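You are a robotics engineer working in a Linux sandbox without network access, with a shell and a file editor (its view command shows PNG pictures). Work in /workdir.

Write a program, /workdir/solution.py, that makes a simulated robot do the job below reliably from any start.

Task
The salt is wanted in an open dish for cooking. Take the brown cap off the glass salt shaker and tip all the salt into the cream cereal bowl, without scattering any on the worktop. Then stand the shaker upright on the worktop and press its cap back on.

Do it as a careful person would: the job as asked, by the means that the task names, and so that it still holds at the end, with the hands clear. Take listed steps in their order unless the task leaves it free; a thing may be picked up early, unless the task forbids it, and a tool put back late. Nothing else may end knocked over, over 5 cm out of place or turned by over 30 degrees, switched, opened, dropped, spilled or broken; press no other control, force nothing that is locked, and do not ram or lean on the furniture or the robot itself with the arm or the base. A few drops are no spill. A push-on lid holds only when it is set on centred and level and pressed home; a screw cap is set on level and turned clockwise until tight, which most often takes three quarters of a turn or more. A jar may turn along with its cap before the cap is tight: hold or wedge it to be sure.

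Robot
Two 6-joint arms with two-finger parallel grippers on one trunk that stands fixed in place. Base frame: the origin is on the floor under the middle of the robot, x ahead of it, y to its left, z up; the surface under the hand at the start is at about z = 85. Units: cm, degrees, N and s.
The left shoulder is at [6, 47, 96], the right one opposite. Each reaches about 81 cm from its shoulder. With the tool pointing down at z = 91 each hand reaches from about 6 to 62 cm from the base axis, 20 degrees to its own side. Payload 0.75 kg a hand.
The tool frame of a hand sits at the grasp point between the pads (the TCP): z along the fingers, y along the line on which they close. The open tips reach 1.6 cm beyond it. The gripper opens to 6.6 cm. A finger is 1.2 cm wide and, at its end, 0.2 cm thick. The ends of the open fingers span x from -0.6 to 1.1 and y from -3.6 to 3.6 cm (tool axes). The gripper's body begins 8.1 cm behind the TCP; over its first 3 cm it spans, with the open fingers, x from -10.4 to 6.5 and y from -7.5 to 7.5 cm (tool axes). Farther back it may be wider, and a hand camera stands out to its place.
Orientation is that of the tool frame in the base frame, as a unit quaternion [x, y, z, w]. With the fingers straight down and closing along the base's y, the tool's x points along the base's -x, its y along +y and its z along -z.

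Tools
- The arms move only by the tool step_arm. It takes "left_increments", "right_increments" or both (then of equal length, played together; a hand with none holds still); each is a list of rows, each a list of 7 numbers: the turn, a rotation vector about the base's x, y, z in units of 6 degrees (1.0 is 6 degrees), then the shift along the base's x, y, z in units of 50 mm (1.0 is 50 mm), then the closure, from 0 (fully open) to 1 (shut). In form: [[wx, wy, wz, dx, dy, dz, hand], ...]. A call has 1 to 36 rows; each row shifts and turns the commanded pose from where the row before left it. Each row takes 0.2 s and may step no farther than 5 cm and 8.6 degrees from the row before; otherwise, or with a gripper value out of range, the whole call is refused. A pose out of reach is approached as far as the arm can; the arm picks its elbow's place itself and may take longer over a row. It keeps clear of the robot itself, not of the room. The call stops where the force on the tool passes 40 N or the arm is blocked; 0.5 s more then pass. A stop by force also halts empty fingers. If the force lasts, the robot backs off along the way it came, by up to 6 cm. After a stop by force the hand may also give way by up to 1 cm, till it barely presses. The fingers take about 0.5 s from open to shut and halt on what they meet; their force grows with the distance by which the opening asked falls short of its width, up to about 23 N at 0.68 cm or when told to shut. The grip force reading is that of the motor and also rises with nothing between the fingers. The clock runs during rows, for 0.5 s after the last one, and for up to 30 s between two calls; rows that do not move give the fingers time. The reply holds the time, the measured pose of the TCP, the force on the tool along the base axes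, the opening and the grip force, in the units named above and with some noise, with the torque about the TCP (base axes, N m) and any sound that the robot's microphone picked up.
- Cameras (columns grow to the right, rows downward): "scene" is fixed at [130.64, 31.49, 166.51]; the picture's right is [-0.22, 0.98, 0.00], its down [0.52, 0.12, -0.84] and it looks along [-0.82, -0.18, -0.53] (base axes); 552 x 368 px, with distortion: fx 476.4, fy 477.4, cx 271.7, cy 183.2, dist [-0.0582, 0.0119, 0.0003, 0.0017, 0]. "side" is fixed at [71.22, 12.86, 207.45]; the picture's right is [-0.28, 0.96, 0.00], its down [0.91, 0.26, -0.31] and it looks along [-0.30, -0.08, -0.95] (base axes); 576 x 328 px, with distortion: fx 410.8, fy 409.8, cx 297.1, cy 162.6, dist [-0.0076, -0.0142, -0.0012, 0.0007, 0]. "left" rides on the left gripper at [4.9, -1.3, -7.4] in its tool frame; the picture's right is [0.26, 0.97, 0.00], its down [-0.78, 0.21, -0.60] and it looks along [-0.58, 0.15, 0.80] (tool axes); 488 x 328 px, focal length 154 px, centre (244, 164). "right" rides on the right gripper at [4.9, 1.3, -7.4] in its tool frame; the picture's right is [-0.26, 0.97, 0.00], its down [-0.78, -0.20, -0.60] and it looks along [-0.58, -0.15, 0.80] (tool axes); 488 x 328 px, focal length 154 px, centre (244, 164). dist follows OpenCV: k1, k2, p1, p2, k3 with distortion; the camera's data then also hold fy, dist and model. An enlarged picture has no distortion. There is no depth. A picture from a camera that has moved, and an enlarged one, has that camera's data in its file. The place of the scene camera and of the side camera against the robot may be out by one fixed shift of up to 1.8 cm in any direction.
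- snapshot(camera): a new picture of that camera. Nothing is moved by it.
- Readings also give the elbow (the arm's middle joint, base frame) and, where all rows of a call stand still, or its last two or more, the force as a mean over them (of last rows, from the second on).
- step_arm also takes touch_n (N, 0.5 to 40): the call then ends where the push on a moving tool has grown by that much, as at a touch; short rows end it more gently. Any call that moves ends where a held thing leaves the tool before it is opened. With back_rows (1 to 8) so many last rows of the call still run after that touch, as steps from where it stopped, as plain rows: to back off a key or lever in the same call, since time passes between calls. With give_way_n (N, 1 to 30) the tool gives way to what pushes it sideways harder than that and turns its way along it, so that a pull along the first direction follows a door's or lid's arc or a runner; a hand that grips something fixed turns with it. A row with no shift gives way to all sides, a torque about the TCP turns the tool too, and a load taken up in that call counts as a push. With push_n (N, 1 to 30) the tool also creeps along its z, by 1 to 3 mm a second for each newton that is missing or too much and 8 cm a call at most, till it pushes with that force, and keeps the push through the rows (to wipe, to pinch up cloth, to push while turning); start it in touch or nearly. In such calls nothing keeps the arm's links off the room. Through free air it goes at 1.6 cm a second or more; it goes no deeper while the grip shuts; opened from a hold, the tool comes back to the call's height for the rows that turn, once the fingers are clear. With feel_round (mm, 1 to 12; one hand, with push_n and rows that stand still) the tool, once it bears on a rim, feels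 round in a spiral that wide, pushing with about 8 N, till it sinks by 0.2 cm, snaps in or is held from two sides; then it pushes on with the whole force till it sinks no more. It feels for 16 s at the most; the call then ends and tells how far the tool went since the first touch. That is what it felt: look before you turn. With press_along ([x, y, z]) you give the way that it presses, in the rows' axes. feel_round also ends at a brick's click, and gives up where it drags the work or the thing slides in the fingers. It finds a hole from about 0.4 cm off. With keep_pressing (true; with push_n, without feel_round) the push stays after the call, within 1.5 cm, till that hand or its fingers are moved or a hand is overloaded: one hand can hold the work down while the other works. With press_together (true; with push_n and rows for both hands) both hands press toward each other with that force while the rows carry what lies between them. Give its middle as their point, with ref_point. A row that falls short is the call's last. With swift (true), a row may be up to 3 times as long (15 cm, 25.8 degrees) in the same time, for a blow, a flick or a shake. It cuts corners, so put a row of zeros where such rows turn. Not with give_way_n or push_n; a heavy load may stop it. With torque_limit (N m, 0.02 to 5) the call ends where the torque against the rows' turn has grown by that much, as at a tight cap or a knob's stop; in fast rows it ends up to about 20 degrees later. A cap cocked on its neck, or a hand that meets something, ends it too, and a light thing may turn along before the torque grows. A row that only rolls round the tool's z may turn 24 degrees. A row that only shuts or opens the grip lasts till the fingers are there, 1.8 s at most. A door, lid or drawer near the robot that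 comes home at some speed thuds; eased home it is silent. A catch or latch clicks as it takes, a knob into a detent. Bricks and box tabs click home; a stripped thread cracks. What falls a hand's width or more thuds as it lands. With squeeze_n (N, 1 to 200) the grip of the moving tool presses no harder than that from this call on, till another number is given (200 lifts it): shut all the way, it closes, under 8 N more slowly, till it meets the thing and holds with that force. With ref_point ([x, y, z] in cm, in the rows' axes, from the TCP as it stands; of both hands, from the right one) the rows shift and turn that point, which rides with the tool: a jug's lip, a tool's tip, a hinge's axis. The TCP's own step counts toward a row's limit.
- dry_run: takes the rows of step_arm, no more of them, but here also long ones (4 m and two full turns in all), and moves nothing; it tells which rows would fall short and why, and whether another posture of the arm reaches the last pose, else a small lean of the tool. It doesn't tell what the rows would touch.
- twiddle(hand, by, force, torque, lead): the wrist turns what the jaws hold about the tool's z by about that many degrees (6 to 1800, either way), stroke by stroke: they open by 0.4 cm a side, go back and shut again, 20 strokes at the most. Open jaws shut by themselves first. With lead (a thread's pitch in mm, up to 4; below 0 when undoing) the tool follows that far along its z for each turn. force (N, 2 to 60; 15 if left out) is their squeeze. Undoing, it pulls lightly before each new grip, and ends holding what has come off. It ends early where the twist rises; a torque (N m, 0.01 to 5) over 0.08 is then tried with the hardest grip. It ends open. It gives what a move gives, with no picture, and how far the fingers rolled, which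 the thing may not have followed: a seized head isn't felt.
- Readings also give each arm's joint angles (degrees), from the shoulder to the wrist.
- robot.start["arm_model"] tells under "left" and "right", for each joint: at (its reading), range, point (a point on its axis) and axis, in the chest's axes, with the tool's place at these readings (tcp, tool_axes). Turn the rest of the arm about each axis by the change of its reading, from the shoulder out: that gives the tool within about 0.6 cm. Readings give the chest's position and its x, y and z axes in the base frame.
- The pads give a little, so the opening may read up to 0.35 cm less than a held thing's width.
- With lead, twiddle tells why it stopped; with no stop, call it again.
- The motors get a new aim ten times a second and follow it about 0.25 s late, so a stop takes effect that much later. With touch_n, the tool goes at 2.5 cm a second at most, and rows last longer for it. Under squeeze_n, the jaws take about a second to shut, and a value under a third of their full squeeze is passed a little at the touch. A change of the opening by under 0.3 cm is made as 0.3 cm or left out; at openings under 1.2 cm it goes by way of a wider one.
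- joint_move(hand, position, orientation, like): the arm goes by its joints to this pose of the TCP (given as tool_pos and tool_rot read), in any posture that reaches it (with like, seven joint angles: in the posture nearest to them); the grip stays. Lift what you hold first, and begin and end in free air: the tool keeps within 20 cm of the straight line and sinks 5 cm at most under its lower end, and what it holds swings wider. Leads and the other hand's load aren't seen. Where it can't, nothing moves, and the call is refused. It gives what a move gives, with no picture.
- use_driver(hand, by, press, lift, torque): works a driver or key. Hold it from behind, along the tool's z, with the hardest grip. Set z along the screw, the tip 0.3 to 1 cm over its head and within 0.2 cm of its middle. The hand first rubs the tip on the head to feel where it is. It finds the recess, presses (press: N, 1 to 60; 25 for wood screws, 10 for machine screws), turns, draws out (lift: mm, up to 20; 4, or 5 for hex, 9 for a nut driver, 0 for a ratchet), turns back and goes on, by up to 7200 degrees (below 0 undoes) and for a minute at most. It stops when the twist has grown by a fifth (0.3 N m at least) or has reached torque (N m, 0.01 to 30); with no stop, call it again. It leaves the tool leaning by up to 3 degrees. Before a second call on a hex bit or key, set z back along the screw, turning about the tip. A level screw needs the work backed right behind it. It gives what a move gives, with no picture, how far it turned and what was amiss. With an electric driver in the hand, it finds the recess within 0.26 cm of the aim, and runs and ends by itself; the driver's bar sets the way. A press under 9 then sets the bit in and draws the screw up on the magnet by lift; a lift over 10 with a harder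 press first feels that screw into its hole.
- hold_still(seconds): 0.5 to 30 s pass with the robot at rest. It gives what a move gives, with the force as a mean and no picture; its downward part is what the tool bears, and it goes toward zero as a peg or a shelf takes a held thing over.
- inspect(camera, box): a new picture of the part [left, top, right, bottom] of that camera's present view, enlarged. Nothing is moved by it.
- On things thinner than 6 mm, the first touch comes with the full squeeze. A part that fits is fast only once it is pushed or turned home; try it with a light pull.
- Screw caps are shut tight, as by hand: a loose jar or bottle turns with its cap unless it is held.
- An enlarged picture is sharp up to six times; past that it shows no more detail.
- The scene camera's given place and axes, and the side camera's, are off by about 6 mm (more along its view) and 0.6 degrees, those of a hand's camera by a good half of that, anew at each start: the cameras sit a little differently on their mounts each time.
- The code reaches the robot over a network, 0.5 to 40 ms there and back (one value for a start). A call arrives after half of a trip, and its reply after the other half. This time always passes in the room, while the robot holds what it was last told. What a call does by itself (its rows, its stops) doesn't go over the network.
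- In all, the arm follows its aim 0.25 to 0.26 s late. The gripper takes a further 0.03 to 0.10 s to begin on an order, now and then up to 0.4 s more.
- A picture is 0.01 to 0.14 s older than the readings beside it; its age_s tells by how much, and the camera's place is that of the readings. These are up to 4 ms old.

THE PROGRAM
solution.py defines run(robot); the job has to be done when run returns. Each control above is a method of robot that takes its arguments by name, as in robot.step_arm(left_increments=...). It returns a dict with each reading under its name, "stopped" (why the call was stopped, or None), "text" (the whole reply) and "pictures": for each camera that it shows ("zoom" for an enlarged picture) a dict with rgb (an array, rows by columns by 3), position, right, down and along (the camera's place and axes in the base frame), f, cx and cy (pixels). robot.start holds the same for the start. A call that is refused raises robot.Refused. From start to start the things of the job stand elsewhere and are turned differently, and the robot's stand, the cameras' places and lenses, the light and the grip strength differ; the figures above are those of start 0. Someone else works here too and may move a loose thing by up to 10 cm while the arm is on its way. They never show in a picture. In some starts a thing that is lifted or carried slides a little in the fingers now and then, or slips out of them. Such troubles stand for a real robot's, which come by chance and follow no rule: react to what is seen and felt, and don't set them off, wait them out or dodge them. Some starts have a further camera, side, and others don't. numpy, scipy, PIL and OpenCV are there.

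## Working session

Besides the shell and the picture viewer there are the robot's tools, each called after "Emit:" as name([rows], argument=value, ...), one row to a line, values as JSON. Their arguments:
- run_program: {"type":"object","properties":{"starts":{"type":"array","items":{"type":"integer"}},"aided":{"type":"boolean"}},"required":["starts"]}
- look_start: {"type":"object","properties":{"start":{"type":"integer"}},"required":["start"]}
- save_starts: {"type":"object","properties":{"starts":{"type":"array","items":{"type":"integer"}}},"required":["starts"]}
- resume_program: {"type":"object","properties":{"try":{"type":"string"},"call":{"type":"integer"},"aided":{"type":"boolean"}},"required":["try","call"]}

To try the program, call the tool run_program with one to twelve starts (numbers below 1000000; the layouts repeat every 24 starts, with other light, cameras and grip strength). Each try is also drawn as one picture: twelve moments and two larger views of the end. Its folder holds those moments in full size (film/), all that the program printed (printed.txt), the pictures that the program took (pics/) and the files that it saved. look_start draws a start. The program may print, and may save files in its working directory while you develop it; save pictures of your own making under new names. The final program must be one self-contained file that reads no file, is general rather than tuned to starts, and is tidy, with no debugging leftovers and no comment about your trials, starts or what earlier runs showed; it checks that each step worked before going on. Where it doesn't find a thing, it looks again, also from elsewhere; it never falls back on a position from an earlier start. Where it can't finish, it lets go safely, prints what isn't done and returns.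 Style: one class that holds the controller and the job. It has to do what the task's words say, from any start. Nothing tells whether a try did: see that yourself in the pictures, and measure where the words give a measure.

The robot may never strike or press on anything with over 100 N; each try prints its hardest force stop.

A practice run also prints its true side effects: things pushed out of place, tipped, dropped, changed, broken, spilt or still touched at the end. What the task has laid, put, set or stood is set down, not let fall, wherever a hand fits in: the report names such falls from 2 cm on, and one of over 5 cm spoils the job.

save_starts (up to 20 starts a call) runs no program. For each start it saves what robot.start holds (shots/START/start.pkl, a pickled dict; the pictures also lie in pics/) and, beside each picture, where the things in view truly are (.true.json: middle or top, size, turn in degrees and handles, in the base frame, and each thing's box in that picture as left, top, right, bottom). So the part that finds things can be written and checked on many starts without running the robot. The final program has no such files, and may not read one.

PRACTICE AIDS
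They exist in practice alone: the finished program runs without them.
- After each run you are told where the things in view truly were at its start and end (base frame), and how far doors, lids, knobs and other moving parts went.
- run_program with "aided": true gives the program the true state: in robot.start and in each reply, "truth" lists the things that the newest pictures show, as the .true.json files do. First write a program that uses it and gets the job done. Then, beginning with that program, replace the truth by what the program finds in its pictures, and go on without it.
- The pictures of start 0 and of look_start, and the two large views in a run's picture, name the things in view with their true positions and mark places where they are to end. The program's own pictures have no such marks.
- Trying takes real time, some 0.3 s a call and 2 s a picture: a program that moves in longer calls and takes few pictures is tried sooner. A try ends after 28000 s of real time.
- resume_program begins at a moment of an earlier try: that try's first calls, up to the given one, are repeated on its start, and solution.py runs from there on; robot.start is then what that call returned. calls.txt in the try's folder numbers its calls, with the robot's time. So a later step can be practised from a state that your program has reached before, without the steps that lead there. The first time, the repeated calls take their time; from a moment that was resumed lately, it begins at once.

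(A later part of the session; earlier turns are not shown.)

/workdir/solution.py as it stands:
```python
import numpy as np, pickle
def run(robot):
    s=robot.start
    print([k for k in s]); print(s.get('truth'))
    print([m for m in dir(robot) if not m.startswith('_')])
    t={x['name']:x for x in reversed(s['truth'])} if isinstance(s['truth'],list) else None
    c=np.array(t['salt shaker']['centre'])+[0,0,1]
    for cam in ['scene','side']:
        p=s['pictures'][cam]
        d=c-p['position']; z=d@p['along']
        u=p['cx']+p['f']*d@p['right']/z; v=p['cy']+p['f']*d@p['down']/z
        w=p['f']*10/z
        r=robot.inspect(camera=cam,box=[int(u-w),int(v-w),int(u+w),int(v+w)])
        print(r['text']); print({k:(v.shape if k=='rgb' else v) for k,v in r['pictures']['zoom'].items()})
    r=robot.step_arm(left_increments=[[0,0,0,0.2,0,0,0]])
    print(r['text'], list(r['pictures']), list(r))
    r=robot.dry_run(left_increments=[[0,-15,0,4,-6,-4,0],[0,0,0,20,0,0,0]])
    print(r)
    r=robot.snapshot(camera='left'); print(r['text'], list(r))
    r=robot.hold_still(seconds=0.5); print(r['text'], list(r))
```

```bash
cd /workdir; ls -R runs/003_start13; cat runs/003_start13/calls.txt; cut -c1-700 runs/003_start13/printed.txt | head -60
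```

```text
runs/003_start13:
calls.txt
film
film.png
pics
printed.txt
solution.py

runs/003_start13/film:
00_0s.png
01_0s.png
02_0s.png
03_0s.png
04_0s.png
05_0s.png
06_2s.png
07_2s.png
08_2s.png
09_2s.png
10_2s.png
11_2s.png

runs/003_start13/pics:
000_left.json
000_left.png
000_right.json
000_right.png
000_scene.json
000_scene.png
000_side.json
000_side.png
001_zoom.json
001_zoom.png
002_zoom.json
002_zoom.png
005_left.json
005_left.png
1 0.1 s inspect
2 0.1 s inspect
3 0.8 s step_arm
4 0.9 s dry_run
5 0.9 s snapshot
6 1.9 s hold_still
['stopped', 'text', 'time_s', 'left_tool_pos', 'left_tool_rot', 'left_ft_force', 'left_ft_torque', 'left_gripper_width', 'left_finger_force', 'left_joint angles', 'left_elbow', 'right_tool_pos', 'right_tool_rot', 'right_ft_force', 'right_ft_torque', 'right_gripper_width', 'right_finger_force', 'right_joint angles', 'right_elbow', 'chest position', 'chest axes', 'truth', 'pictures', 'arm_model']
[{'name': 'salt shaker', 'centre': [54.1, 4.1, 90.2], 'size': [5.6, 5.6, 10.4], 'yaw': -37.0, 'tilt': 0, 'foot_top_z': [85.0, 95.4]}, {'name': 'cereal bowl', 'centre': [45.5, -12.5, 88.4], 'size': [15.0, 14.8, 6.8], 'yaw': -21.0, 'tilt': 0, 'foot_top_z': [85.0, 91.8]}, {'name': 'middle worktop', 'top': [60.0, -1.0, 85.0], 'size': [54.0, 52.0], 'yaw': -90.0}, {'name': 'lid', 'centre': [54.1, 4.1, 96.0], 'size': [3.7, 3.7, 3.6], 'yaw': -37.0, 'tilt': 0, 'foot_top_z': [94.2, 97.8]}]
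['Refused', 'start']
4.13 times; it has an f, cx and cy of its own
{'position': array([ 66.9 , -62.68, 173.3 ]), 'right': array([0.9024, 0.4309, 0.    ]), 'down': array([ 0.3203, -0.6708, -0.6688]), 'along': array([-0.2882,  0.6036, -0.7434]), 'f': 1966.3, 'cx': -46.0, 'cy': 75.2, 'age_s': 0.071, 'rgb': (372, 552, 3)}
3.82 times; it has an f, cx and cy of its own
{'position': array([ 65.04,  19.59, 195.66]), 'right': array([-0.9086,  0.4177,  0.    ]), 'down': array([ 0.3955,  0.8602, -0.322 ]), 'along': array([-0.1345, -0.2926, -0.9467]), 'f': 1718.2, 'cx': 232.9, 'cy': -97.3, 'age_s': 0.086, 'rgb': (326, 576, 3)}
time_s: 0.8
left_tool_pos: [26.67, 13.14, 116.75]
left_tool_rot: [0.0, 1.0, 0.003, -0.002]
left_ft_force: [-11.9, 17.1, -17.8]
left_ft_torque: [-0.31, -0.25, 0.07]
left_gripper_width: 6.59
left_finger_force: 0.0
left_joint angles: [58.6, 13.3, 0.0, 51.2, 0.1, 115.8, 58.6]
left_elbow: [12.6, 36.18, 123.8]
right_tool_pos: [25.96, -12.99, 116.45]
right_tool_rot: [0.0, 1.0, -0.005, -0.004]
right_ft_force: [-1.3, -1.2, -1.8]
right_ft_torque: [0.12, 0.05, 0.02]
right_gripper_width: 6.59
right_finger_force: 0.0
right_joint angles: [59.6, 12.7, 0.0, 52.8, 0.1, 115.2, 59.6]
right_elbow: [12.31, -36.29, 123.99]
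left joints allow a turn about the tool's z of: [230.0, -110.0]
chest position: [-0.0, 0.01, 95.98]
chest axes: [[1.0, 0.0, 0.0], [0.0, 1.0, 0.0], [0.0, 0.0, 1.0]] [] ['stopped', 'text', 'time_s', 'left_tool_pos', 'left_tool_rot', 'left_ft_force', 'left_ft_torque', 'left_gripper_width', 'left_finger_force', 'left_joint angles', 'left_elbow', 'right_tool_pos', 'right_tool_rot', 'right_ft_force', 'right_ft_torque', 'right_gripper_width', 'right_finger_force', 'right_joint angles', 'right_elbow', "left joints allow a turn about the tool's z of", 'chest position', 'chest axes', 'truth', 'pictures']
{'stopped': None, 'text': 'left hand would fall short: row 1, 2 (row 1: the arm is stretched; short by 10.0 cm and 21.0 degrees; no clear posture reaches the last pose from here)', 'left hand would fall short': 'row 1, 2 (row 1: the arm is stretched; short by 10.0 cm and 21.0 degrees; no clear posture reaches the last pose from here)', 'truth': [{'name': 'salt shaker', 'centre': [54.1, 4.1, 90.2], 'size': [5.6, 5.6, 10.4], 'yaw': -37.0, 'tilt': 0, 'foot_top_z': [85.0, 95.4]}, {'name': 'cereal bowl', 'centre': [45.5, -12.5, 88.4], 'size': [15.0, 14.8, 6.8], 'yaw': -21.0, 'tilt': 0, 'foot_top_z': [85.0, 91.8]}, {'name': 'middle worktop', 'top': [60.0, -1.0, 85.0], 'size': [54.0, 52.0], 'yaw': 
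taken ['stopped', 'text', 'taken', 'truth', 'pictures']
time_s: 1.9
left_tool_pos: [26.69, 13.13, 116.76]
left_tool_rot: [0.0, 1.0, 0.002, -0.002]
left_ft_force: [-10.7, 16.6, -17.1]
left_mean force: [-11.35, 16.78, -16.86]
left_ft_torque: [-0.31, -0.22, 0.09]
left_gripper_width: 6.59
left_finger_force: 0.0
left_joint angles: [58.5, 13.3, 0.0, 51.2, 0.1, 115.8, 58.6]
left_elbow: [12.6, 36.18, 123.8]
right_tool_pos: [25.95, -12.98, 116.45]
right_tool_rot: [0.0, 1.0, -0.005, -0.004]
right_ft_force: [0.2, -0.9, -1.4]
right_mean force: [-0.11, -1.44, -1.06]
right_ft_torque: [0.13, 0.07, 0.07]
right_gripper_width: 6.59
right_finger_force: 0.0
right_joint angles: [59.6, 12.7, 0.0, 52.8, 0.1, 115.3, 59.6]
right_elbow: [12.31, -36.29, 123.99]
chest position: [-0.0, 0.01, 95.98]
chest axes: [[1.0, 0.0, 0.0], [0.0, 1.0, 0.0], [0.0, 0.0, 1.0]] ['stopped', 'text', 'time_s', 'left_tool_pos', 'left_tool_rot', 'left_ft_force', 'left_mean force', 'left_ft_torque', 'left_gripper_width', 'left_finger_force', 'left_joint angles', 'left_elbow', 'right_tool_pos', 'right_tool_rot', 'right_ft_force', 'right_mean force', 'right_ft_torque', 'right_gripper_width', 'right_finger_force', 'right_joint angles', 'right_elbow', 'chest position', 'chest axes', 'truth', 'pictures']
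```

View /workdir/runs/003_start13/pics/001_zoom.png

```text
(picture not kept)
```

View /workdir/runs/003_start13/pics/002_zoom.png

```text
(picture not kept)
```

```bash
cd /workdir; cat > dev/lib.py <<'E'
import numpy as np, pickle, cv2, time
from scipy.spatial.transform import Rotation as Rot
np.set_printoptions(precision=2, suppress=True, linewidth=200)
UP=np.array([0,0,1.])
def rotv(v): return Rot.from_rotvec(np.radians(v)).as_matrix()
def logr(R): return np.degrees(Rot.from_matrix(R).as_rotvec())
def tool_R(yaw,pitch,roll=0):
    y,p=np.radians([yaw,pitch])
    z=np.array([np.cos(y)*np.cos(p),np.sin(y)*np.cos(p),-np.sin(p)])
    yy=np.array([-np.sin(y),np.cos(y),0])
    return np.column_stack([np.cross(yy,z),yy,z])@rotv([0,0,roll])
J6=[0,1,3,4,5,6]
class Kin:
    def __init__(s,start,h):
        m=start['arm_model'][h]; c=np.array(start['chest position'])
        s.at=np.array(m['at'])[J6]; s.rng=np.array(m['range'])[J6]
        s.pt=np.array(m['point'])[J6]+c; s.ax=np.array(m['axis'])[J6]; s.ax/=np.linalg.norm(s.ax,axis=1)[:,None]
        s.tcp=np.array(m['tcp'])+c; s.R0=Rot.from_matrix(np.array(m['tool_axes']).T).as_matrix()
    def fk(s,q):
        R=np.eye(3); t=np.zeros(3); P=[];A=[]
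        Rs=Rot.from_rotvec(s.ax*np.radians(q-s.at)[:,None]).as_matrix()
        for i in range(6):
            P.append(R@s.pt[i]+t); A.append(R@s.ax[i])
            t=t+R@(s.pt[i]-Rs[i]@s.pt[i]); R=R@Rs[i]
        return R@s.tcp+t,R@s.R0,np.array(P),np.array(A)
    def ik(s,p,R,q,it=60):
        q=np.array(q,float)
        for _ in range(it):
            t,M,P,A=s.fk(q)
            e=np.r_[p-t,20*np.radians(logr(R@M.T))]
            if np.linalg.norm(e)<0.02: break
            J=np.vstack([np.cross(A,t-P).T,20*A.T])
            d=np.degrees(J.T@np.linalg.solve(J@J.T+0.3*np.eye(6),e))
            q=np.clip(q+d*min(1,20/np.abs(d).max()),s.rng[:,0],s.rng[:,1])
        return q,np.linalg.norm(e)
class Bot:
    def __init__(s,robot):
        s.r=robot; s.last=robot.start; s.truth=robot.start.get('truth')
        s.kin={h:Kin(robot.start,h) for h in('left','right')} if 'arm_model' in robot.start else None
        s.grip={'left':0.,'right':0.}
        s.cmd={h:s.pose(h) for h in s.grip}
    def pose(s,h): return np.array(s.last[h+'_tool_pos']),Rot.from_quat(s.last[h+'_tool_rot']).as_matrix()
    def q(s,h): return np.array(s.last[h+'_joint angles'])[J6]
    def F(s,h): return np.array(s.last[h+'_ft_force'])
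    def w(s,h): return s.last[h+'_gripper_width']
    def take(s,r):
        if 'time_s' in r: s.last=r
        if r.get('truth'): s.truth=r['truth']
        if r.get('stopped'): print('   STOPPED',r['stopped'])
        for l in r['text'].split('\n'):
            if not l.startswith(('left_','right_','chest','time_s','left joints','right joints','taken')) and 'times; it has' not in l: print('   >>',l)
        return r
    def thing(s,n):
        c=[t for t in s.truth if t['name']==n and (n!='lid' or t['size'][2]>3)]
        return c[0] if c else None
    def rows(s,h,dp,dr,v=3.,w=6.,n=None):
        n=n or max(1,int(np.ceil(max(np.linalg.norm(dp)/v,np.linalg.norm(dr)/w))))
        return [[*(np.array(dr)/n/6),*(np.array(dp)/n/5),s.grip[h]]]*n
    def step(s,h,rows,**k):
        for i in range(0,len(rows),36):
            r=s.take(s.r.step_arm(**{h+'_increments':[[float(x) for x in r] for r in rows[i:i+36]]},**k))
            if r['stopped']: break
        return r
    def rel(s,h,dp=(0,0,0),dr=(0,0,0),v=3.,w=6.,n=None,**k): return s.step(h,s.rows(h,dp,dr,v,w,n),**k)
    def to(s,h,p,R=None,it=1,**k):
        for i in range(it):
            t,M=s.pose(h)
            r=s.rel(h,np.array(p)-t,logr((M if R is None else R)@M.T),**k)
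        return r
    def jm(s,h,p,R,like=None):
        k={} if like is None else dict(like=[float(x) for x in np.insert(like,2,0)])
        return s.take(s.r.joint_move(hand=h,position=[float(x) for x in p],orientation=[float(x) for x in Rot.from_matrix(R).as_quat()],**k))
    def close(s,h,g,n=1,**k):
        s.grip[h]=g; return s.rel(h,n=n,**k)
    def show(s,h,tag='',p=None,R=None):
        t,M=s.pose(h)
        e='' if p is None else f' err {t-p} {logr(M@R.T)}'
        print(f"{s.last['time_s']:6.1f} {tag} {h} {t} q {s.q(h)} F {s.F(h)} w {s.w(h)} gf {s.last[h+'_finger_force']}"+e)
    def snap(s,c):
        return s.take(s.r.snapshot(camera=c))['pictures'][c]
    def zoom(s,c,box):
        return s.take(s.r.inspect(camera=c,box=[int(round(b)) for b in box]))['pictures']['zoom']
    def look(s,c,pt,rad,cam=None):
        p=cam or (s.r.start['pictures'][c] if c in('scene','side') else s.snap(c))
        u,v,z=proj(p,pt); w=p['f']*rad/z; H,W=p['rgb'].shape[:2]
        return s.zoom(c,[max(0,u-w*W/H),max(0,v-w),min(W,u+w*W/H),min(H,v+w)])
    def true(s,tag=''):
        print('   TRUE',tag,[(n,t['centre'],t['tilt'],t['yaw']) for n in('salt shaker','lid','cereal bowl') for t in [s.thing(n)] if t])
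def proj(p,x):
    d=np.asarray(x)-p['position']; z=d@p['along']
    return p['cx']+p['f']*(d@p['right'])/z,p['cy']+p.get('fy',p['f'])*(d@p['down'])/z,z
def radial(h,p): return np.degrees(np.arctan2(p[1]-(47 if h=='left' else -47),p[0]-6))
E
cat > dev/e1.py <<'E'
def run(robot):
    b=Bot(robot)
    S=np.array(b.thing('salt shaker')['centre']); print(S)
    h='left'; yaw=radial(h,S); R=tool_R(yaw,15); p=S-R[:,2]*10+[0,0,12]
    q,e=b.kin[h].ik(p,R,[b.q(h)[0],10,60,0,-10,0]); print(q,e)
    b.jm(h,p,R,q); b.show(h,'jm',p,R)
    b.rel(h); b.show(h,'zero',p,R)
    for i in range(4):
        b.to(h,p,R); b.show(h,'corr',p,R)
    b.look('scene',p-R[:,2]*10,16); b.look('side',p-R[:,2]*10,16)
    for d in ([0,0,-.2],[0,0,-.2],[0,0,-.2],[0,0,-.2],[0,0,.2],[0,0,.2],[0,0,.2],[0,0,.2],[0,0,.2],[0,0,.2]):
        b.rel(h,d); b.show(h,str(d),p,R)
    for d in [[.2,0,0]]*4+[[-.2,0,0]]*6+[[0,.2,0]]*4+[[0,-.2,0]]*6:
        b.rel(h,d); b.show(h,str(d),p,R)
    # other hand looks from the side
    g='right'; tgt=p-R[:,2]*9
    yr=radial(g,tgt); Rr=tool_R(yr,30); pr=tgt-tool_R(yr,0)[:,2]*22+[0,0,-2]
    q,e=b.kin[g].ik(pr,Rr,[b.q(g)[0],10,60,0,-10,0]); print(q,e)
    b.jm(g,pr,Rr,q); b.show(g,'jm',pr,Rr)
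    b.look(g,tgt,17)
    b.look(g,S+[0,0,1],8)
    p=S-R[:,2]*9+[0,0,3]
    b.to(h,p,R,it=2); b.show(h,'low',p,R)
    b.look(h,S+[0,0,1],8)
    b.look(g,p-R[:,2]*6,17)
E
cat > dev/mk.sh <<'E'
#!/bin/bash
cat /workdir/dev/lib.py /workdir/dev/$1.py > /workdir/solution.py
E
chmod +x dev/mk.sh; dev/mk.sh e1
```

```text
(no output)
```

Emit:
run_program(starts=[2], aided=true)

```text
start 2: the program ran to its end; ended at 34 s after 49 calls; force stops 0; side effects: none; picture: runs/004_start2/film.png
truly, at the start (base frame, cm): salt shaker middle [46.0, 15.9, 90.2], turned -16.0 degrees; cereal bowl middle [40.7, -16.2, 88.4], turned -29.0 degrees; middle worktop top [60.0, -1.0, 85.0], turned -90.0 degrees; lid middle [46.0, 15.9, 96.0], turned -16.0 degrees; dish rack middle [61.8, -49.9, 97.4], turned -90.0 degrees; drip tray middle [61.1, -53.5, 88.4], turned -90.0 degrees; right plus key middle [39.0, 45.6, 85.7], slid to -0.0 (shut 0.0, open 0.2)
truly, at the end (base frame, cm): salt shaker middle [46.0, 15.9, 90.2], turned -16.0 degrees; cereal bowl middle [40.7, -16.2, 88.4], turned -29.0 degrees; middle worktop top [60.0, -1.0, 85.0], turned -90.0 degrees; lid middle [46.0, 15.9, 96.0], turned -16.0 degrees; right plus key middle [39.0, 45.6, 85.7], slid to -0.0 (shut 0.0, open 0.2); right minus key middle [39.0, 49.8, 85.7], slid to -0.0 (shut 0.0, open 0.2); grill control flap middle [33.2, 41.4, 71.2], turned to -0.0 degrees (shut 0.0, open 42.0); right ring button middle [39.0, 54.0, 85.7], slid to -0.0 (shut 0.0, open 0.2)
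truly, parts that move: right plus key slides from 0 (shut) to 2 (open) mm: -0 at the start, -0 to -0 on the way, -0 at the end; right minus key slides from 0 (shut) to 2 (open) mm: -0 at the start, -0 to -0 on the way, -0 at the end; right ring button slides from 0 (shut) to 2 (open) mm: -0 at the start, -0 to -0 on the way, -0 at the end; grill control flap turns from 0 (shut) to 42 (open) degrees: -0 at the start, -0 to -0 on the way, -0 at the end
  0.12]
  20.2 [-0.2, 0, 0] left [ 38.53  21.82 105.27] q [ 37.8 -17.9 140.1   0.  -17.4   0.1] F [12.9 -8.4 -4. ] w 6.6 gf 0.1 err [ 0.16 -0.01  0.48] [-0.24 -0.06  0.19]
  20.9 [-0.2, 0, 0] left [ 38.36  21.79 105.25] q [ 38.1 -18.1 140.3   1.1 -17.4  -0.9] F [12.5 -8.3 -4.8] w 6.6 gf 0.1 err [-0.01 -0.04  0.46] [-0.26 -0.05  0.04]
  21.6 [-0.2, 0, 0] left [ 38.14  21.73 105.24] q [ 38.5 -18.4 140.6   2.6 -17.3  -2.2] F [11.8 -8.4 -4.4] w 6.6 gf 0.0 err [-0.23 -0.1   0.45] [-0.18 -0.08  0.1 ]
  22.3 [0, 0.2, 0] left [ 38.03  21.82 105.24] q [ 38.4 -18.7 140.8   1.3 -17.3  -1.2] F [ 11.8 -11.4  -4.7] w 6.6 gf 0.0 err [-0.34 -0.01  0.45] [-0.16 -0.17 -0.16]
  23.1 [0, 0.2, 0] left [ 37.99  22.01 105.31] q [ 38.  -19.  141.    0.3 -17.2  -0.2] F [  9.7 -10.7  -4.6] w 6.6 gf 0.1 err [-0.38  0.18  0.52] [-0.22 -0.14 -0.08]
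  23.8 [0, 0.2, 0] left [ 38.04  22.23 105.31] q [ 37.5 -19.3 141.2  -1.4 -17.1   1.3] F [11.1 -9.9 -4.1] w 6.6 gf 0.1 err [-0.33  0.4   0.52] [-0.22 -0.14 -0.08]
  24.5 [0, 0.2, 0] left [ 38.02  22.39 105.27] q [ 37.2 -19.4 141.4  -2.6 -17.1   2.3] F [11.6 -9.5 -3.1] w 6.6 gf 0.1 err [-0.35  0.56  0.48] [-0.2  -0.08 -0.05]
  25.2 [0, -0.2, 0] left [ 38.04  22.43 105.26] q [ 37.2 -19.4 141.4  -1.9 -17.1   1.7] F [10.  -7.  -5.1] w 6.6 gf 0.0 err [-0.33  0.6   0.47] [-0.18 -0.08  0.1 ]
  25.9 [0, -0.2, 0] left [ 37.97  22.34 105.27] q [ 37.5 -19.5 141.4  -0.7 -17.1   0.7] F [ 5.4 -3.4 -1.8] w 6.6 gf 0.0 err [-0.4   0.51  0.48] [-0.24 -0.06  0.19]
  26.6 [0, -0.2, 0] left [ 37.84  22.16 105.29] q [ 38.1 -19.5 141.4   1.2 -17.1  -1. ] F [ 4.2 -0.5 -1.6] w 6.6 gf 0.0 err [-0.53  0.33  0.5 ] [-0.18 -0.08  0.1 ]
  27.4 [0, -0.2, 0] left [ 37.77  22.08 105.31] q [ 38.4 -19.5 141.4   2.1 -17.1  -1.8] F [-2.   3.2 -2.7] w 6.6 gf 0.1 err [-0.6   0.25  0.52] [-0.18 -0.08  0.1 ]
  28.1 [0, -0.2, 0] left [ 37.66  21.92 105.29] q [ 39.  -19.5 141.4   3.9 -17.1  -3.4] F [-3.8  4.7 -3.1] w 6.6 gf 0.1 err [-0.71  0.09  0.5 ] [-0.24 -0.06  0.19]
  28.8 [0, -0.2, 0] left [ 37.63  21.79 105.45] q [ 39.3 -19.5 141.2   4.9 -17.1  -4.2] F [-6.1  7.  -2.4] w 6.6 gf 0.1 err [-0.74 -0.04  0.66] [-0.38 -0.18  0.12]
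[71.01  9.25 99.32  0.04 11.48 -0.08] 0.0077439107616887005
  31.4 jm right [ 24.47   6.27 104.86] q [70.9  9.4 99.2 -0.3 12.2  0.1] F [2.3 0.5 6.5] w 6.6 gf 0.1 err [ 0.11 -0.09 -0.26] [-0.78  0.15 -0.09]
  33.6 low left [39.22 21.25 95.47] q [ 37.6   1.1 146.2  -0.6 -42.2   0.2] F [ 0.6 -2.8  9.2] w 6.6 gf 0.0 err [ 0.08  0.01 -0.06] [ 0.05 -0.07 -0.18]
```

```bash
cd /workdir; head -27 runs/004_start2/printed.txt | cut -c1-190; ls runs/004_start2/pics; cat > dev/tile.py <<'E'
import sys, cv2, numpy as np
out=sys.argv[1]; n=int(sys.argv[2]); W=int(sys.argv[3]); ims=[]
for f in sys.argv[4:]:
    im=cv2.imread(f); H=int(W*0.68); s=min(W/im.shape[1],H/im.shape[0])
    im=cv2.resize(im,None,fx=s,fy=s,interpolation=cv2.INTER_AREA if s<1 else cv2.INTER_CUBIC); c=np.zeros((H,W,3),np.uint8); c[:im.shape[0],:im.shape[1]]=im[:H,:W]
    p=f.split('/'); cv2.putText(c,(p[-3].split('_')[-1]+' ' if len(p)>2 else '')+p[-1][:-4],(4,14),0,0.45,(0,255,255),1); ims.append(c)
while len(ims)%n: ims.append(np.zeros_like(ims[0]))
cv2.imwrite(out,np.vstack([np.hstack(ims[i:i+n]) for i in range(0,len(ims),n)]))
E
python3 dev/tile.py dev/t.png 3 520 runs/004_start2/pics/*zoom.png
```

```text
[46.  15.9 90.2]
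[ 37.88 -17.55 140.82   0.02 -18.22  -0.06] 0.0032865556175409316
   3.3 jm left [ 38.46  21.63 103.54] q [ 38.2 -16.  140.7   1.  -17.6  -0.7] F [11.2 -7.9 -2.2] w 6.6 gf 0.0 err [ 0.09 -0.2  -1.25] [1.05 1.75 0.09]
   4.1 zero left [ 38.44  21.65 103.55] q [ 38.1 -16.  140.7   1.  -17.7  -0.7] F [12.5 -9.  -2.6] w 6.6 gf 0.1 err [ 0.07 -0.18 -1.24] [1.05 1.75 0.09]
   4.8 corr left [ 38.39  21.82 104.63] q [ 37.9 -17.3 140.8   0.5 -18.2  -0.7] F [ 7.1 -8.  -4.4] w 6.6 gf 0.1 err [ 0.02 -0.01 -0.16] [ 0.27  0.03 -0.04]
   5.6 corr left [ 38.37  21.88 104.9 ] q [ 37.7 -17.7 140.8  -0.8 -18.1   0.5] F [ 7.9 -7.5 -3.1] w 6.6 gf 0.0 err [-0.    0.05  0.11] [-0.   -0.22 -0.18]
   6.3 corr left [ 38.41  21.92 104.99] q [ 37.6 -17.8 140.8  -0.9 -18.4   0.7] F [ 8.3 -4.8  1.4] w 6.6 gf 0.0 err [0.04 0.09 0.2 ] [-0.22 -0.41  0.  ]
   7.0 corr left [ 38.4   21.92 104.88] q [ 37.6 -17.8 140.8  -0.9 -18.2   0.9] F [ 5.8 -3.1 -4.6] w 6.6 gf 0.0 err [0.03 0.09 0.09] [-0.26 -0.05  0.04]
   7.8 [0, 0, -0.2] left [ 38.4   21.93 104.96] q [ 37.7 -17.8 140.8  -0.1 -18.4   0.1] F [ 5.8 -2.4  2.1] w 6.6 gf 0.0 err [0.03 0.1  0.17] [-0.3  -0.21  0.18]
   8.6 [0, 0, -0.2] left [ 38.36  21.96 104.96] q [ 37.7 -17.8 141.1  -0.1 -18.9   0.1] F [ 4.7 -3.4  4.5] w 6.6 gf 0.1 err [-0.01  0.13  0.17] [-0.53 -0.4   0.22]
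   9.3 [0, 0, -0.2] left [ 38.35  21.96 105.  ] q [ 37.7 -17.8 141.2   0.  -19.4   0.1] F [ 3.5 -1.1  7.5] w 6.6 gf 0.1 err [-0.02  0.13  0.21] [-0.72 -0.67  0.14]
  10.0 [0, 0, -0.2] left [ 38.33  21.97 104.97] q [ 37.8 -17.8 141.5   0.  -19.9   0.1] F [1.4 0.3 7.5] w 6.6 gf 0.1 err [-0.04  0.14  0.18] [-0.86 -0.8   0.07]
  10.7 [0, 0, 0.2] left [ 38.31  21.95 104.95] q [ 37.8 -17.8 141.5   0.3 -19.9  -0.1] F [-0.7  2.1  1.3] w 6.6 gf 0.1 err [-0.06  0.12  0.16] [-0.86 -0.8   0.07]
  11.4 [0, 0, 0.2] left [ 38.27  21.97 104.82] q [ 37.8 -17.8 141.5   0.3 -19.5  -0.1] F [ 3.1  0.2 -2. ] w 6.6 gf 0.0 err [-0.1   0.14  0.03] [-0.67 -0.52  0.14]
  12.2 [0, 0, 0.2] left [ 38.21  21.96 104.68] q [ 37.8 -17.8 141.5   0.  -19.    0. ] F [-1.5  2.5 -6. ] w 6.6 gf 0.1 err [-0.16  0.13 -0.11] [-0.34 -0.27  0.  ]
  12.9 [0, 0, 0.2] left [ 38.2   22.01 104.57] q [ 37.8 -17.8 141.5   0.1 -18.6   0. ] F [-1.5  1.2 -8.6] w 6.6 gf 0.1 err [-0.17  0.18 -0.22] [-0.03  0.13  0.  ]
  13.6 [0, 0, 0.2] left [ 38.2   22.01 104.52] q [ 37.8 -17.8 141.3   0.1 -18.1   0. ] F [  0.   -0.5 -11.5] w 6.6 gf 0.0 err [-0.17  0.18 -0.27] [0.16 0.41 0.08]
  14.3 [0, 0, 0.2] left [ 38.24  21.98 104.56] q [ 37.8 -17.8 141.1   0.1 -17.5  -0.1] F [  2.5  -2.2 -11.8] w 6.6 gf 0.1 err [-0.13  0.15 -0.23] [0.39 0.59 0.04]
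  15.0 [0.2, 0, 0] left [ 38.31  21.91 104.77] q [ 37.8 -17.8 140.8  -0.5 -17.5   0.4] F [ -0.9  -1.4 -10.9] w 6.6 gf 0.0 err [-0.06  0.08 -0.02] [ 0.22  0.38 -0.01]
  15.8 [0.2, 0, 0] left [ 38.47  21.96 104.94] q [ 37.4 -17.9 140.5  -1.7 -17.5   1.6] F [-3.5  0.7 -6.5] w 6.6 gf 0.0 err [0.1  0.13 0.15] [0.02 0.28 0.01]
  16.6 [0.2, 0, 0] left [ 38.59  21.92 105.22] q [ 37.2 -17.9 140.2  -2.4 -17.4   2.1] F [-5.6  2.2 -6.5] w 6.6 gf 0.0 err [0.22 0.09 0.43] [-0.16 -0.17 -0.16]
  17.3 [0.2, 0, 0] left [ 38.78  21.98 105.43] q [ 36.9 -17.9 139.9  -3.5 -17.4   3.1] F [-8.5  4.3 -2.9] w 6.6 gf 0.0 err [0.41 0.15 0.64] [-0.25 -0.23 -0.06]
  18.0 [-0.2, 0, 0] left [ 38.82  22.01 105.45] q [ 36.9 -17.9 139.9  -3.  -17.4   2.7] F [ 0.   1.4 -3.2] w 6.6 gf 0.1 err [0.45 0.18 0.66] [-0.44 -0.34  0.11]
  18.7 [-0.2, 0, 0] left [ 38.75  21.91 105.48] q [ 37.2 -17.9 139.9  -1.9 -17.4   1.7] F [ 3.9 -1.1 -4.1] w 6.6 gf 0.0 err [0.38 0.08 0.69] [-0.35 -0.36  0.18]
  19.4 [-0.2, 0, 0] left [ 38.67  21.84 105.44] q [ 37.4 -17.9 139.9  -1.  -17.4   1. ] F [ 9.1 -5.9 -3.1] w 6.6 gf 0.0 err [0.3  0.01 0.65] [-0.38 -0.18  0.12]
  20.2 [-0.2, 0, 0] left [ 38.53  21.82 105.27] q [ 37.8 -17.9 140.1   0.  -17.4   0.1] F [12.9 -8.4 -4. ] w 6.6 gf 0.1 err [ 0.16 -0.01  0.48] [-0.24 -0.06  0.19]
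  20.9 [-0.2, 0, 0] left [ 38.36  21.79 105.25] q [ 38.1 -18.1 140.3   1.1 -17.4  -0.9] F [12.5 -8.3 -4.8] w 6.6 gf 0.1 err [-0.01 -0.04  0.46] [-0.26 -0.05  0.04]
000_left.json
000_left.png
000_right.json
000_right.png
000_scene.json
000_scene.png
000_side.json
000_side.png
008_zoom.json
008_zoom.png
009_zoom.json
009_zoom.png
046_right.json
046_right.png
047_zoom.json
047_zoom.png
048_right.json
048_right.png
049_zoom.json
049_zoom.png
052_left.json
052_left.png
053_zoom.json
053_zoom.png
054_right.json
054_right.png
055_zoom.json
055_zoom.png
```

View /workdir/dev/t.png

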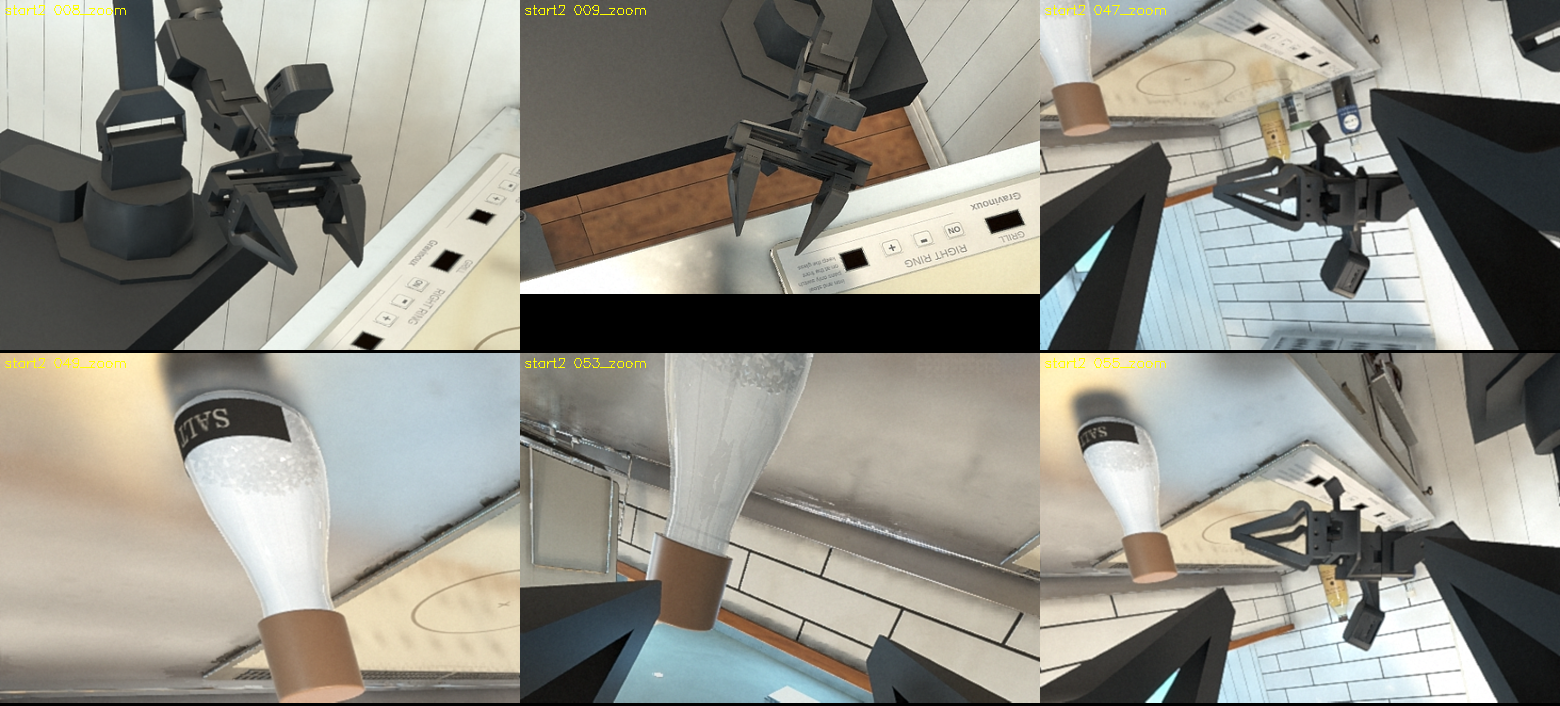

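```bash
cd /workdir; cat > dev/pio.py <<'E'
import json, cv2, numpy as np
def load(f):
    f=f[:-4] if f.endswith('.png') else f
    p=json.load(open(f+'.json'))
    for k in('position','right','down','along','dist'):
        if k in p: p[k]=np.array(p[k],float)
    p['rgb']=cv2.imread(f+'.png')[...,::-1].copy(); return p
E
cat > dev/prof.py <<'E'
import sys; sys.path.insert(0,'dev')
from lib import *; from pio import load
from scipy.ndimage import map_coordinates
from scipy.optimize import least_squares
def P(p,X):
    d=X-p['position']; z=d@p['along']
    return np.stack([p['cx']+p['f']*(d@p['right'])/z,p['cy']+p['f']*(d@p['down'])/z],-1)
outs=[]
for f in ['049','053']:
    p=load(f'runs/004_start2/pics/{f}_zoom'); im=p['rgb'].astype(float)
    r,g,b=im.transpose(2,0,1)
    m=((r>1.25*g)&(g>1.15*b)&(r>35)&(r<2.0*g)).astype(np.uint8)
    m=cv2.morphologyEx(m,cv2.MORPH_OPEN,np.ones((21,21)))
    n,l,st,c=cv2.connectedComponentsWithStats(m); k=1+st[1:,4].argmax()
    cnt=cv2.findContours((l==k).astype(np.uint8),cv2.RETR_EXTERNAL,cv2.CHAIN_APPROX_NONE)[0][0][:,0].astype(float)
    th=np.linspace(0,2*np.pi,90)
    def circ(x,h,r):
        R=rotv([x[3],x[4],0]); return x[:3]+(np.c_[r*np.cos(th),r*np.sin(th),h+0*th])@R.T
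    def res(x):
        H=cv2.convexHull(P(p,np.vstack([circ(x,-1.8,1.85),circ(x,1.8,1.85)])).astype(np.float32))
        return np.array([cv2.pointPolygonTest(H,(float(a),float(b)),True) for a,b in cnt[::2]])-0.5
    x=least_squares(res,[46,15.9,96,0.1,0.1],loss='cauchy',diff_step=None,x_scale=[1,1,1,10,10],jac=lambda x:np.array([(res(x+d)-res(x-d))/2/d.sum() for d in np.diag([.02,.02,.02,.3,.3])]).T).x
    print(f,x,np.median(abs(res(x))), p['f'],p['position'])
    a=rotv([x[3],x[4],0])[:,2]; base=x[:3]-11*a
    v=p['position']-base; s=np.cross(a,v); s/=np.linalg.norm(s); print('cam h',v@a,'D',np.linalg.norm(np.cross(a,v)))
    hh,rr=np.mgrid[14:-1:-0.02,-4:4:0.02]
    uv=P(p,base+hh[...,None]*a+rr[...,None]*s).astype(np.float32)
    o=cv2.remap(p['rgb'],uv[...,0],uv[...,1],cv2.INTER_CUBIC)
    for h in range(0,14):
        y=int((14-h)*50); cv2.line(o,(0,y),(20,y),(255,0,0)); cv2.putText(o,str(h),(22,y),0,.4,(255,0,0))
        for r in range(-3,4): cv2.circle(o,(200+50*r,y),1,(255,0,0),-1)
    outs.append(o)
cv2.imwrite('dev/t.png',np.hstack(outs)[...,::-1])
E
python3 dev/prof.py
```

```text
049 [ 47.24  17.36  96.4  -76.38 -45.99] 1.0288758240453102 536.1 [ 20.41  -1.59 104.43]
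cam h 8.722798533676706 D 33.74485246418503
053 [ 42.03  10.57  95.16 -15.53  -7.53] 16.184068669534675 315.3 [31.87 25.42 92.62]
cam h 13.857482707873922 D 17.940013051149624
```

View /workdir/dev/t.png

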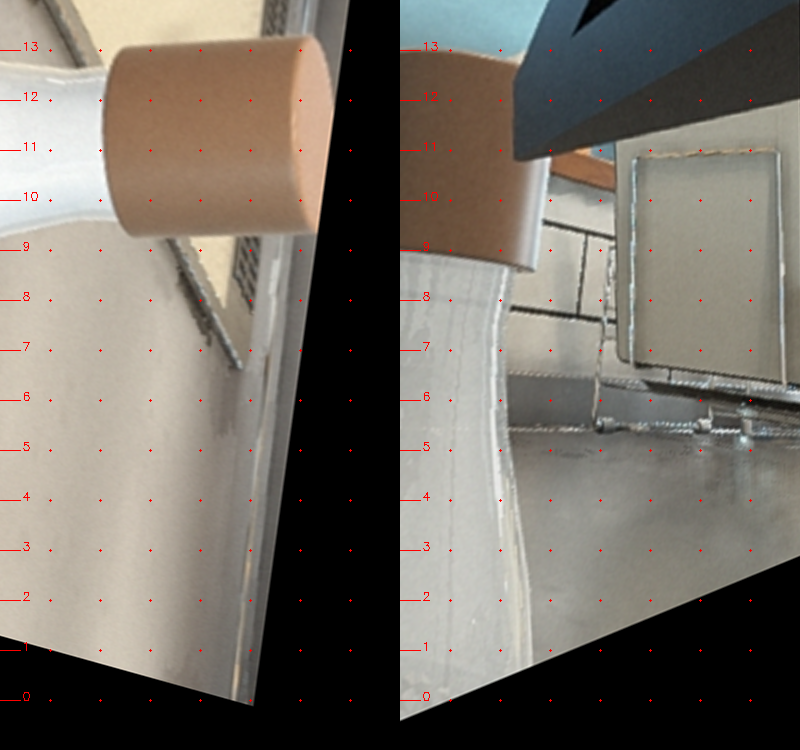

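```bash
cd /workdir; python3 - <<'E'
s=open('dev/prof.py').read()
s=s.replace("for f in ['049','053']:","for f,fn,c0 in [('049','runs/004_start2/pics/049_zoom',[46,15.9,96]),('001','runs/003_start13/pics/001_zoom',[54.1,4.1,96])]:").replace("load(f'runs/004_start2/pics/{f}_zoom')","load(fn)")
s=s.replace("k=1+st[1:,4].argmax()","k=1+np.linalg.norm(c[1:]-P(p,np.array(c0)),axis=1).argmin(); d=p['along']+(c[k][0]-p['cx'])/p['f']*p['right']+(c[k][1]-p['cy'])/p['f']*p['down']; c0=p['position']+d*(96-p['position'][2])/d[2] if f=='001' else p['position']+d/np.linalg.norm(d)*np.linalg.norm(c0-p['position'])")
s=s.replace("[46,15.9,96,0.1,0.1],loss","[*c0,0.1,0.1],loss")
open('dev/prof.py','w').write(s)
E
python3 dev/prof.py
```

```text
049 [46.57 18.97 96.27 -8.69 14.53] 0.981091456627396 536.1 [ 20.41  -1.59 104.43]
cam h 9.195591503657347 D 34.21350670459862
001 [52.01  6.18 94.28 -3.47 -1.92] 0.4777978245549829 1966.3 [ 66.9  -62.68 173.3 ]
cam h 85.16667328152091 D 75.54477267500623
```

View /workdir/dev/t.png

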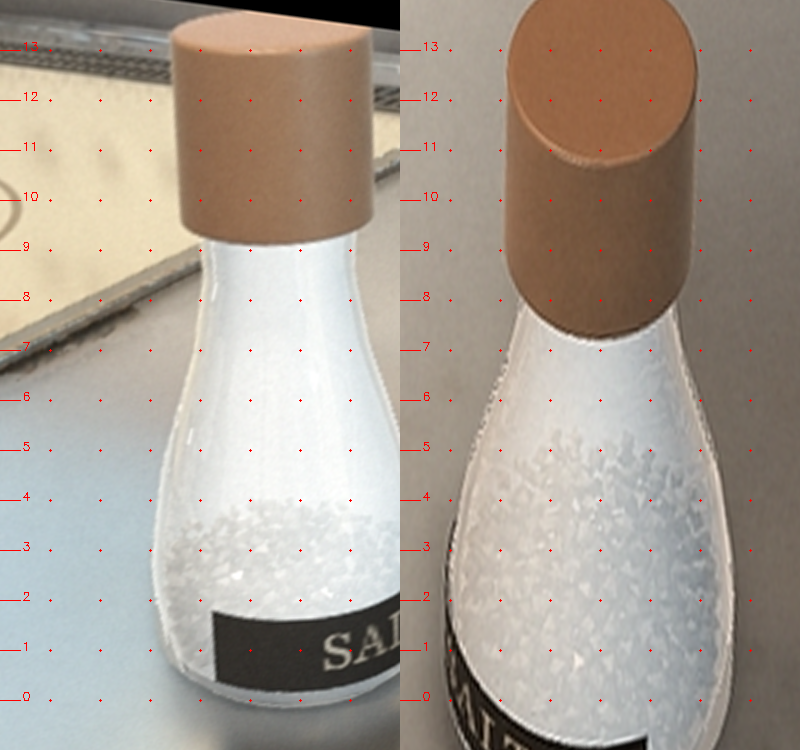

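```bash
cd /workdir; cat > dev/e2.py <<'E'
def run(robot):
    b=Bot(robot); log=[]
    S=np.array(b.thing('salt shaker')['centre']); S[2]=85
    for h,pitch,hh in(('left',30,11.2),('right',15,8)):
        yaw=radial(h,S); R=tool_R(yaw,pitch); d=tool_R(yaw,0)[:,2]
        p=S-d*14+[0,0,20]
        q,e=b.kin[h].ik(p,R,[b.q(h)[0],10,60,0,-10,0]); print(q,e)
        b.jm(h,p,R,q)
        for back,up in((14,20),(9,hh+4),(5,hh+1.5)):
            if h=='right': up=max(up,12)
            S=np.array(b.thing('salt shaker')['centre']); S[2]=85
            p=S-d*back+[0,0,up]
            b.to(h,p,R,it=2); b.show(h,'',p,R)
            cam=b.snap(h); z=b.look(h,S+[0,0,7],9,cam)
            log.append((h,b.last,b.truth,cam,z))
        b.rel(h,-d*12+[0,0,10])
    pickle.dump(log,open('log.pkl','wb'))
E
dev/mk.sh e2
```

```text
(no output)
```

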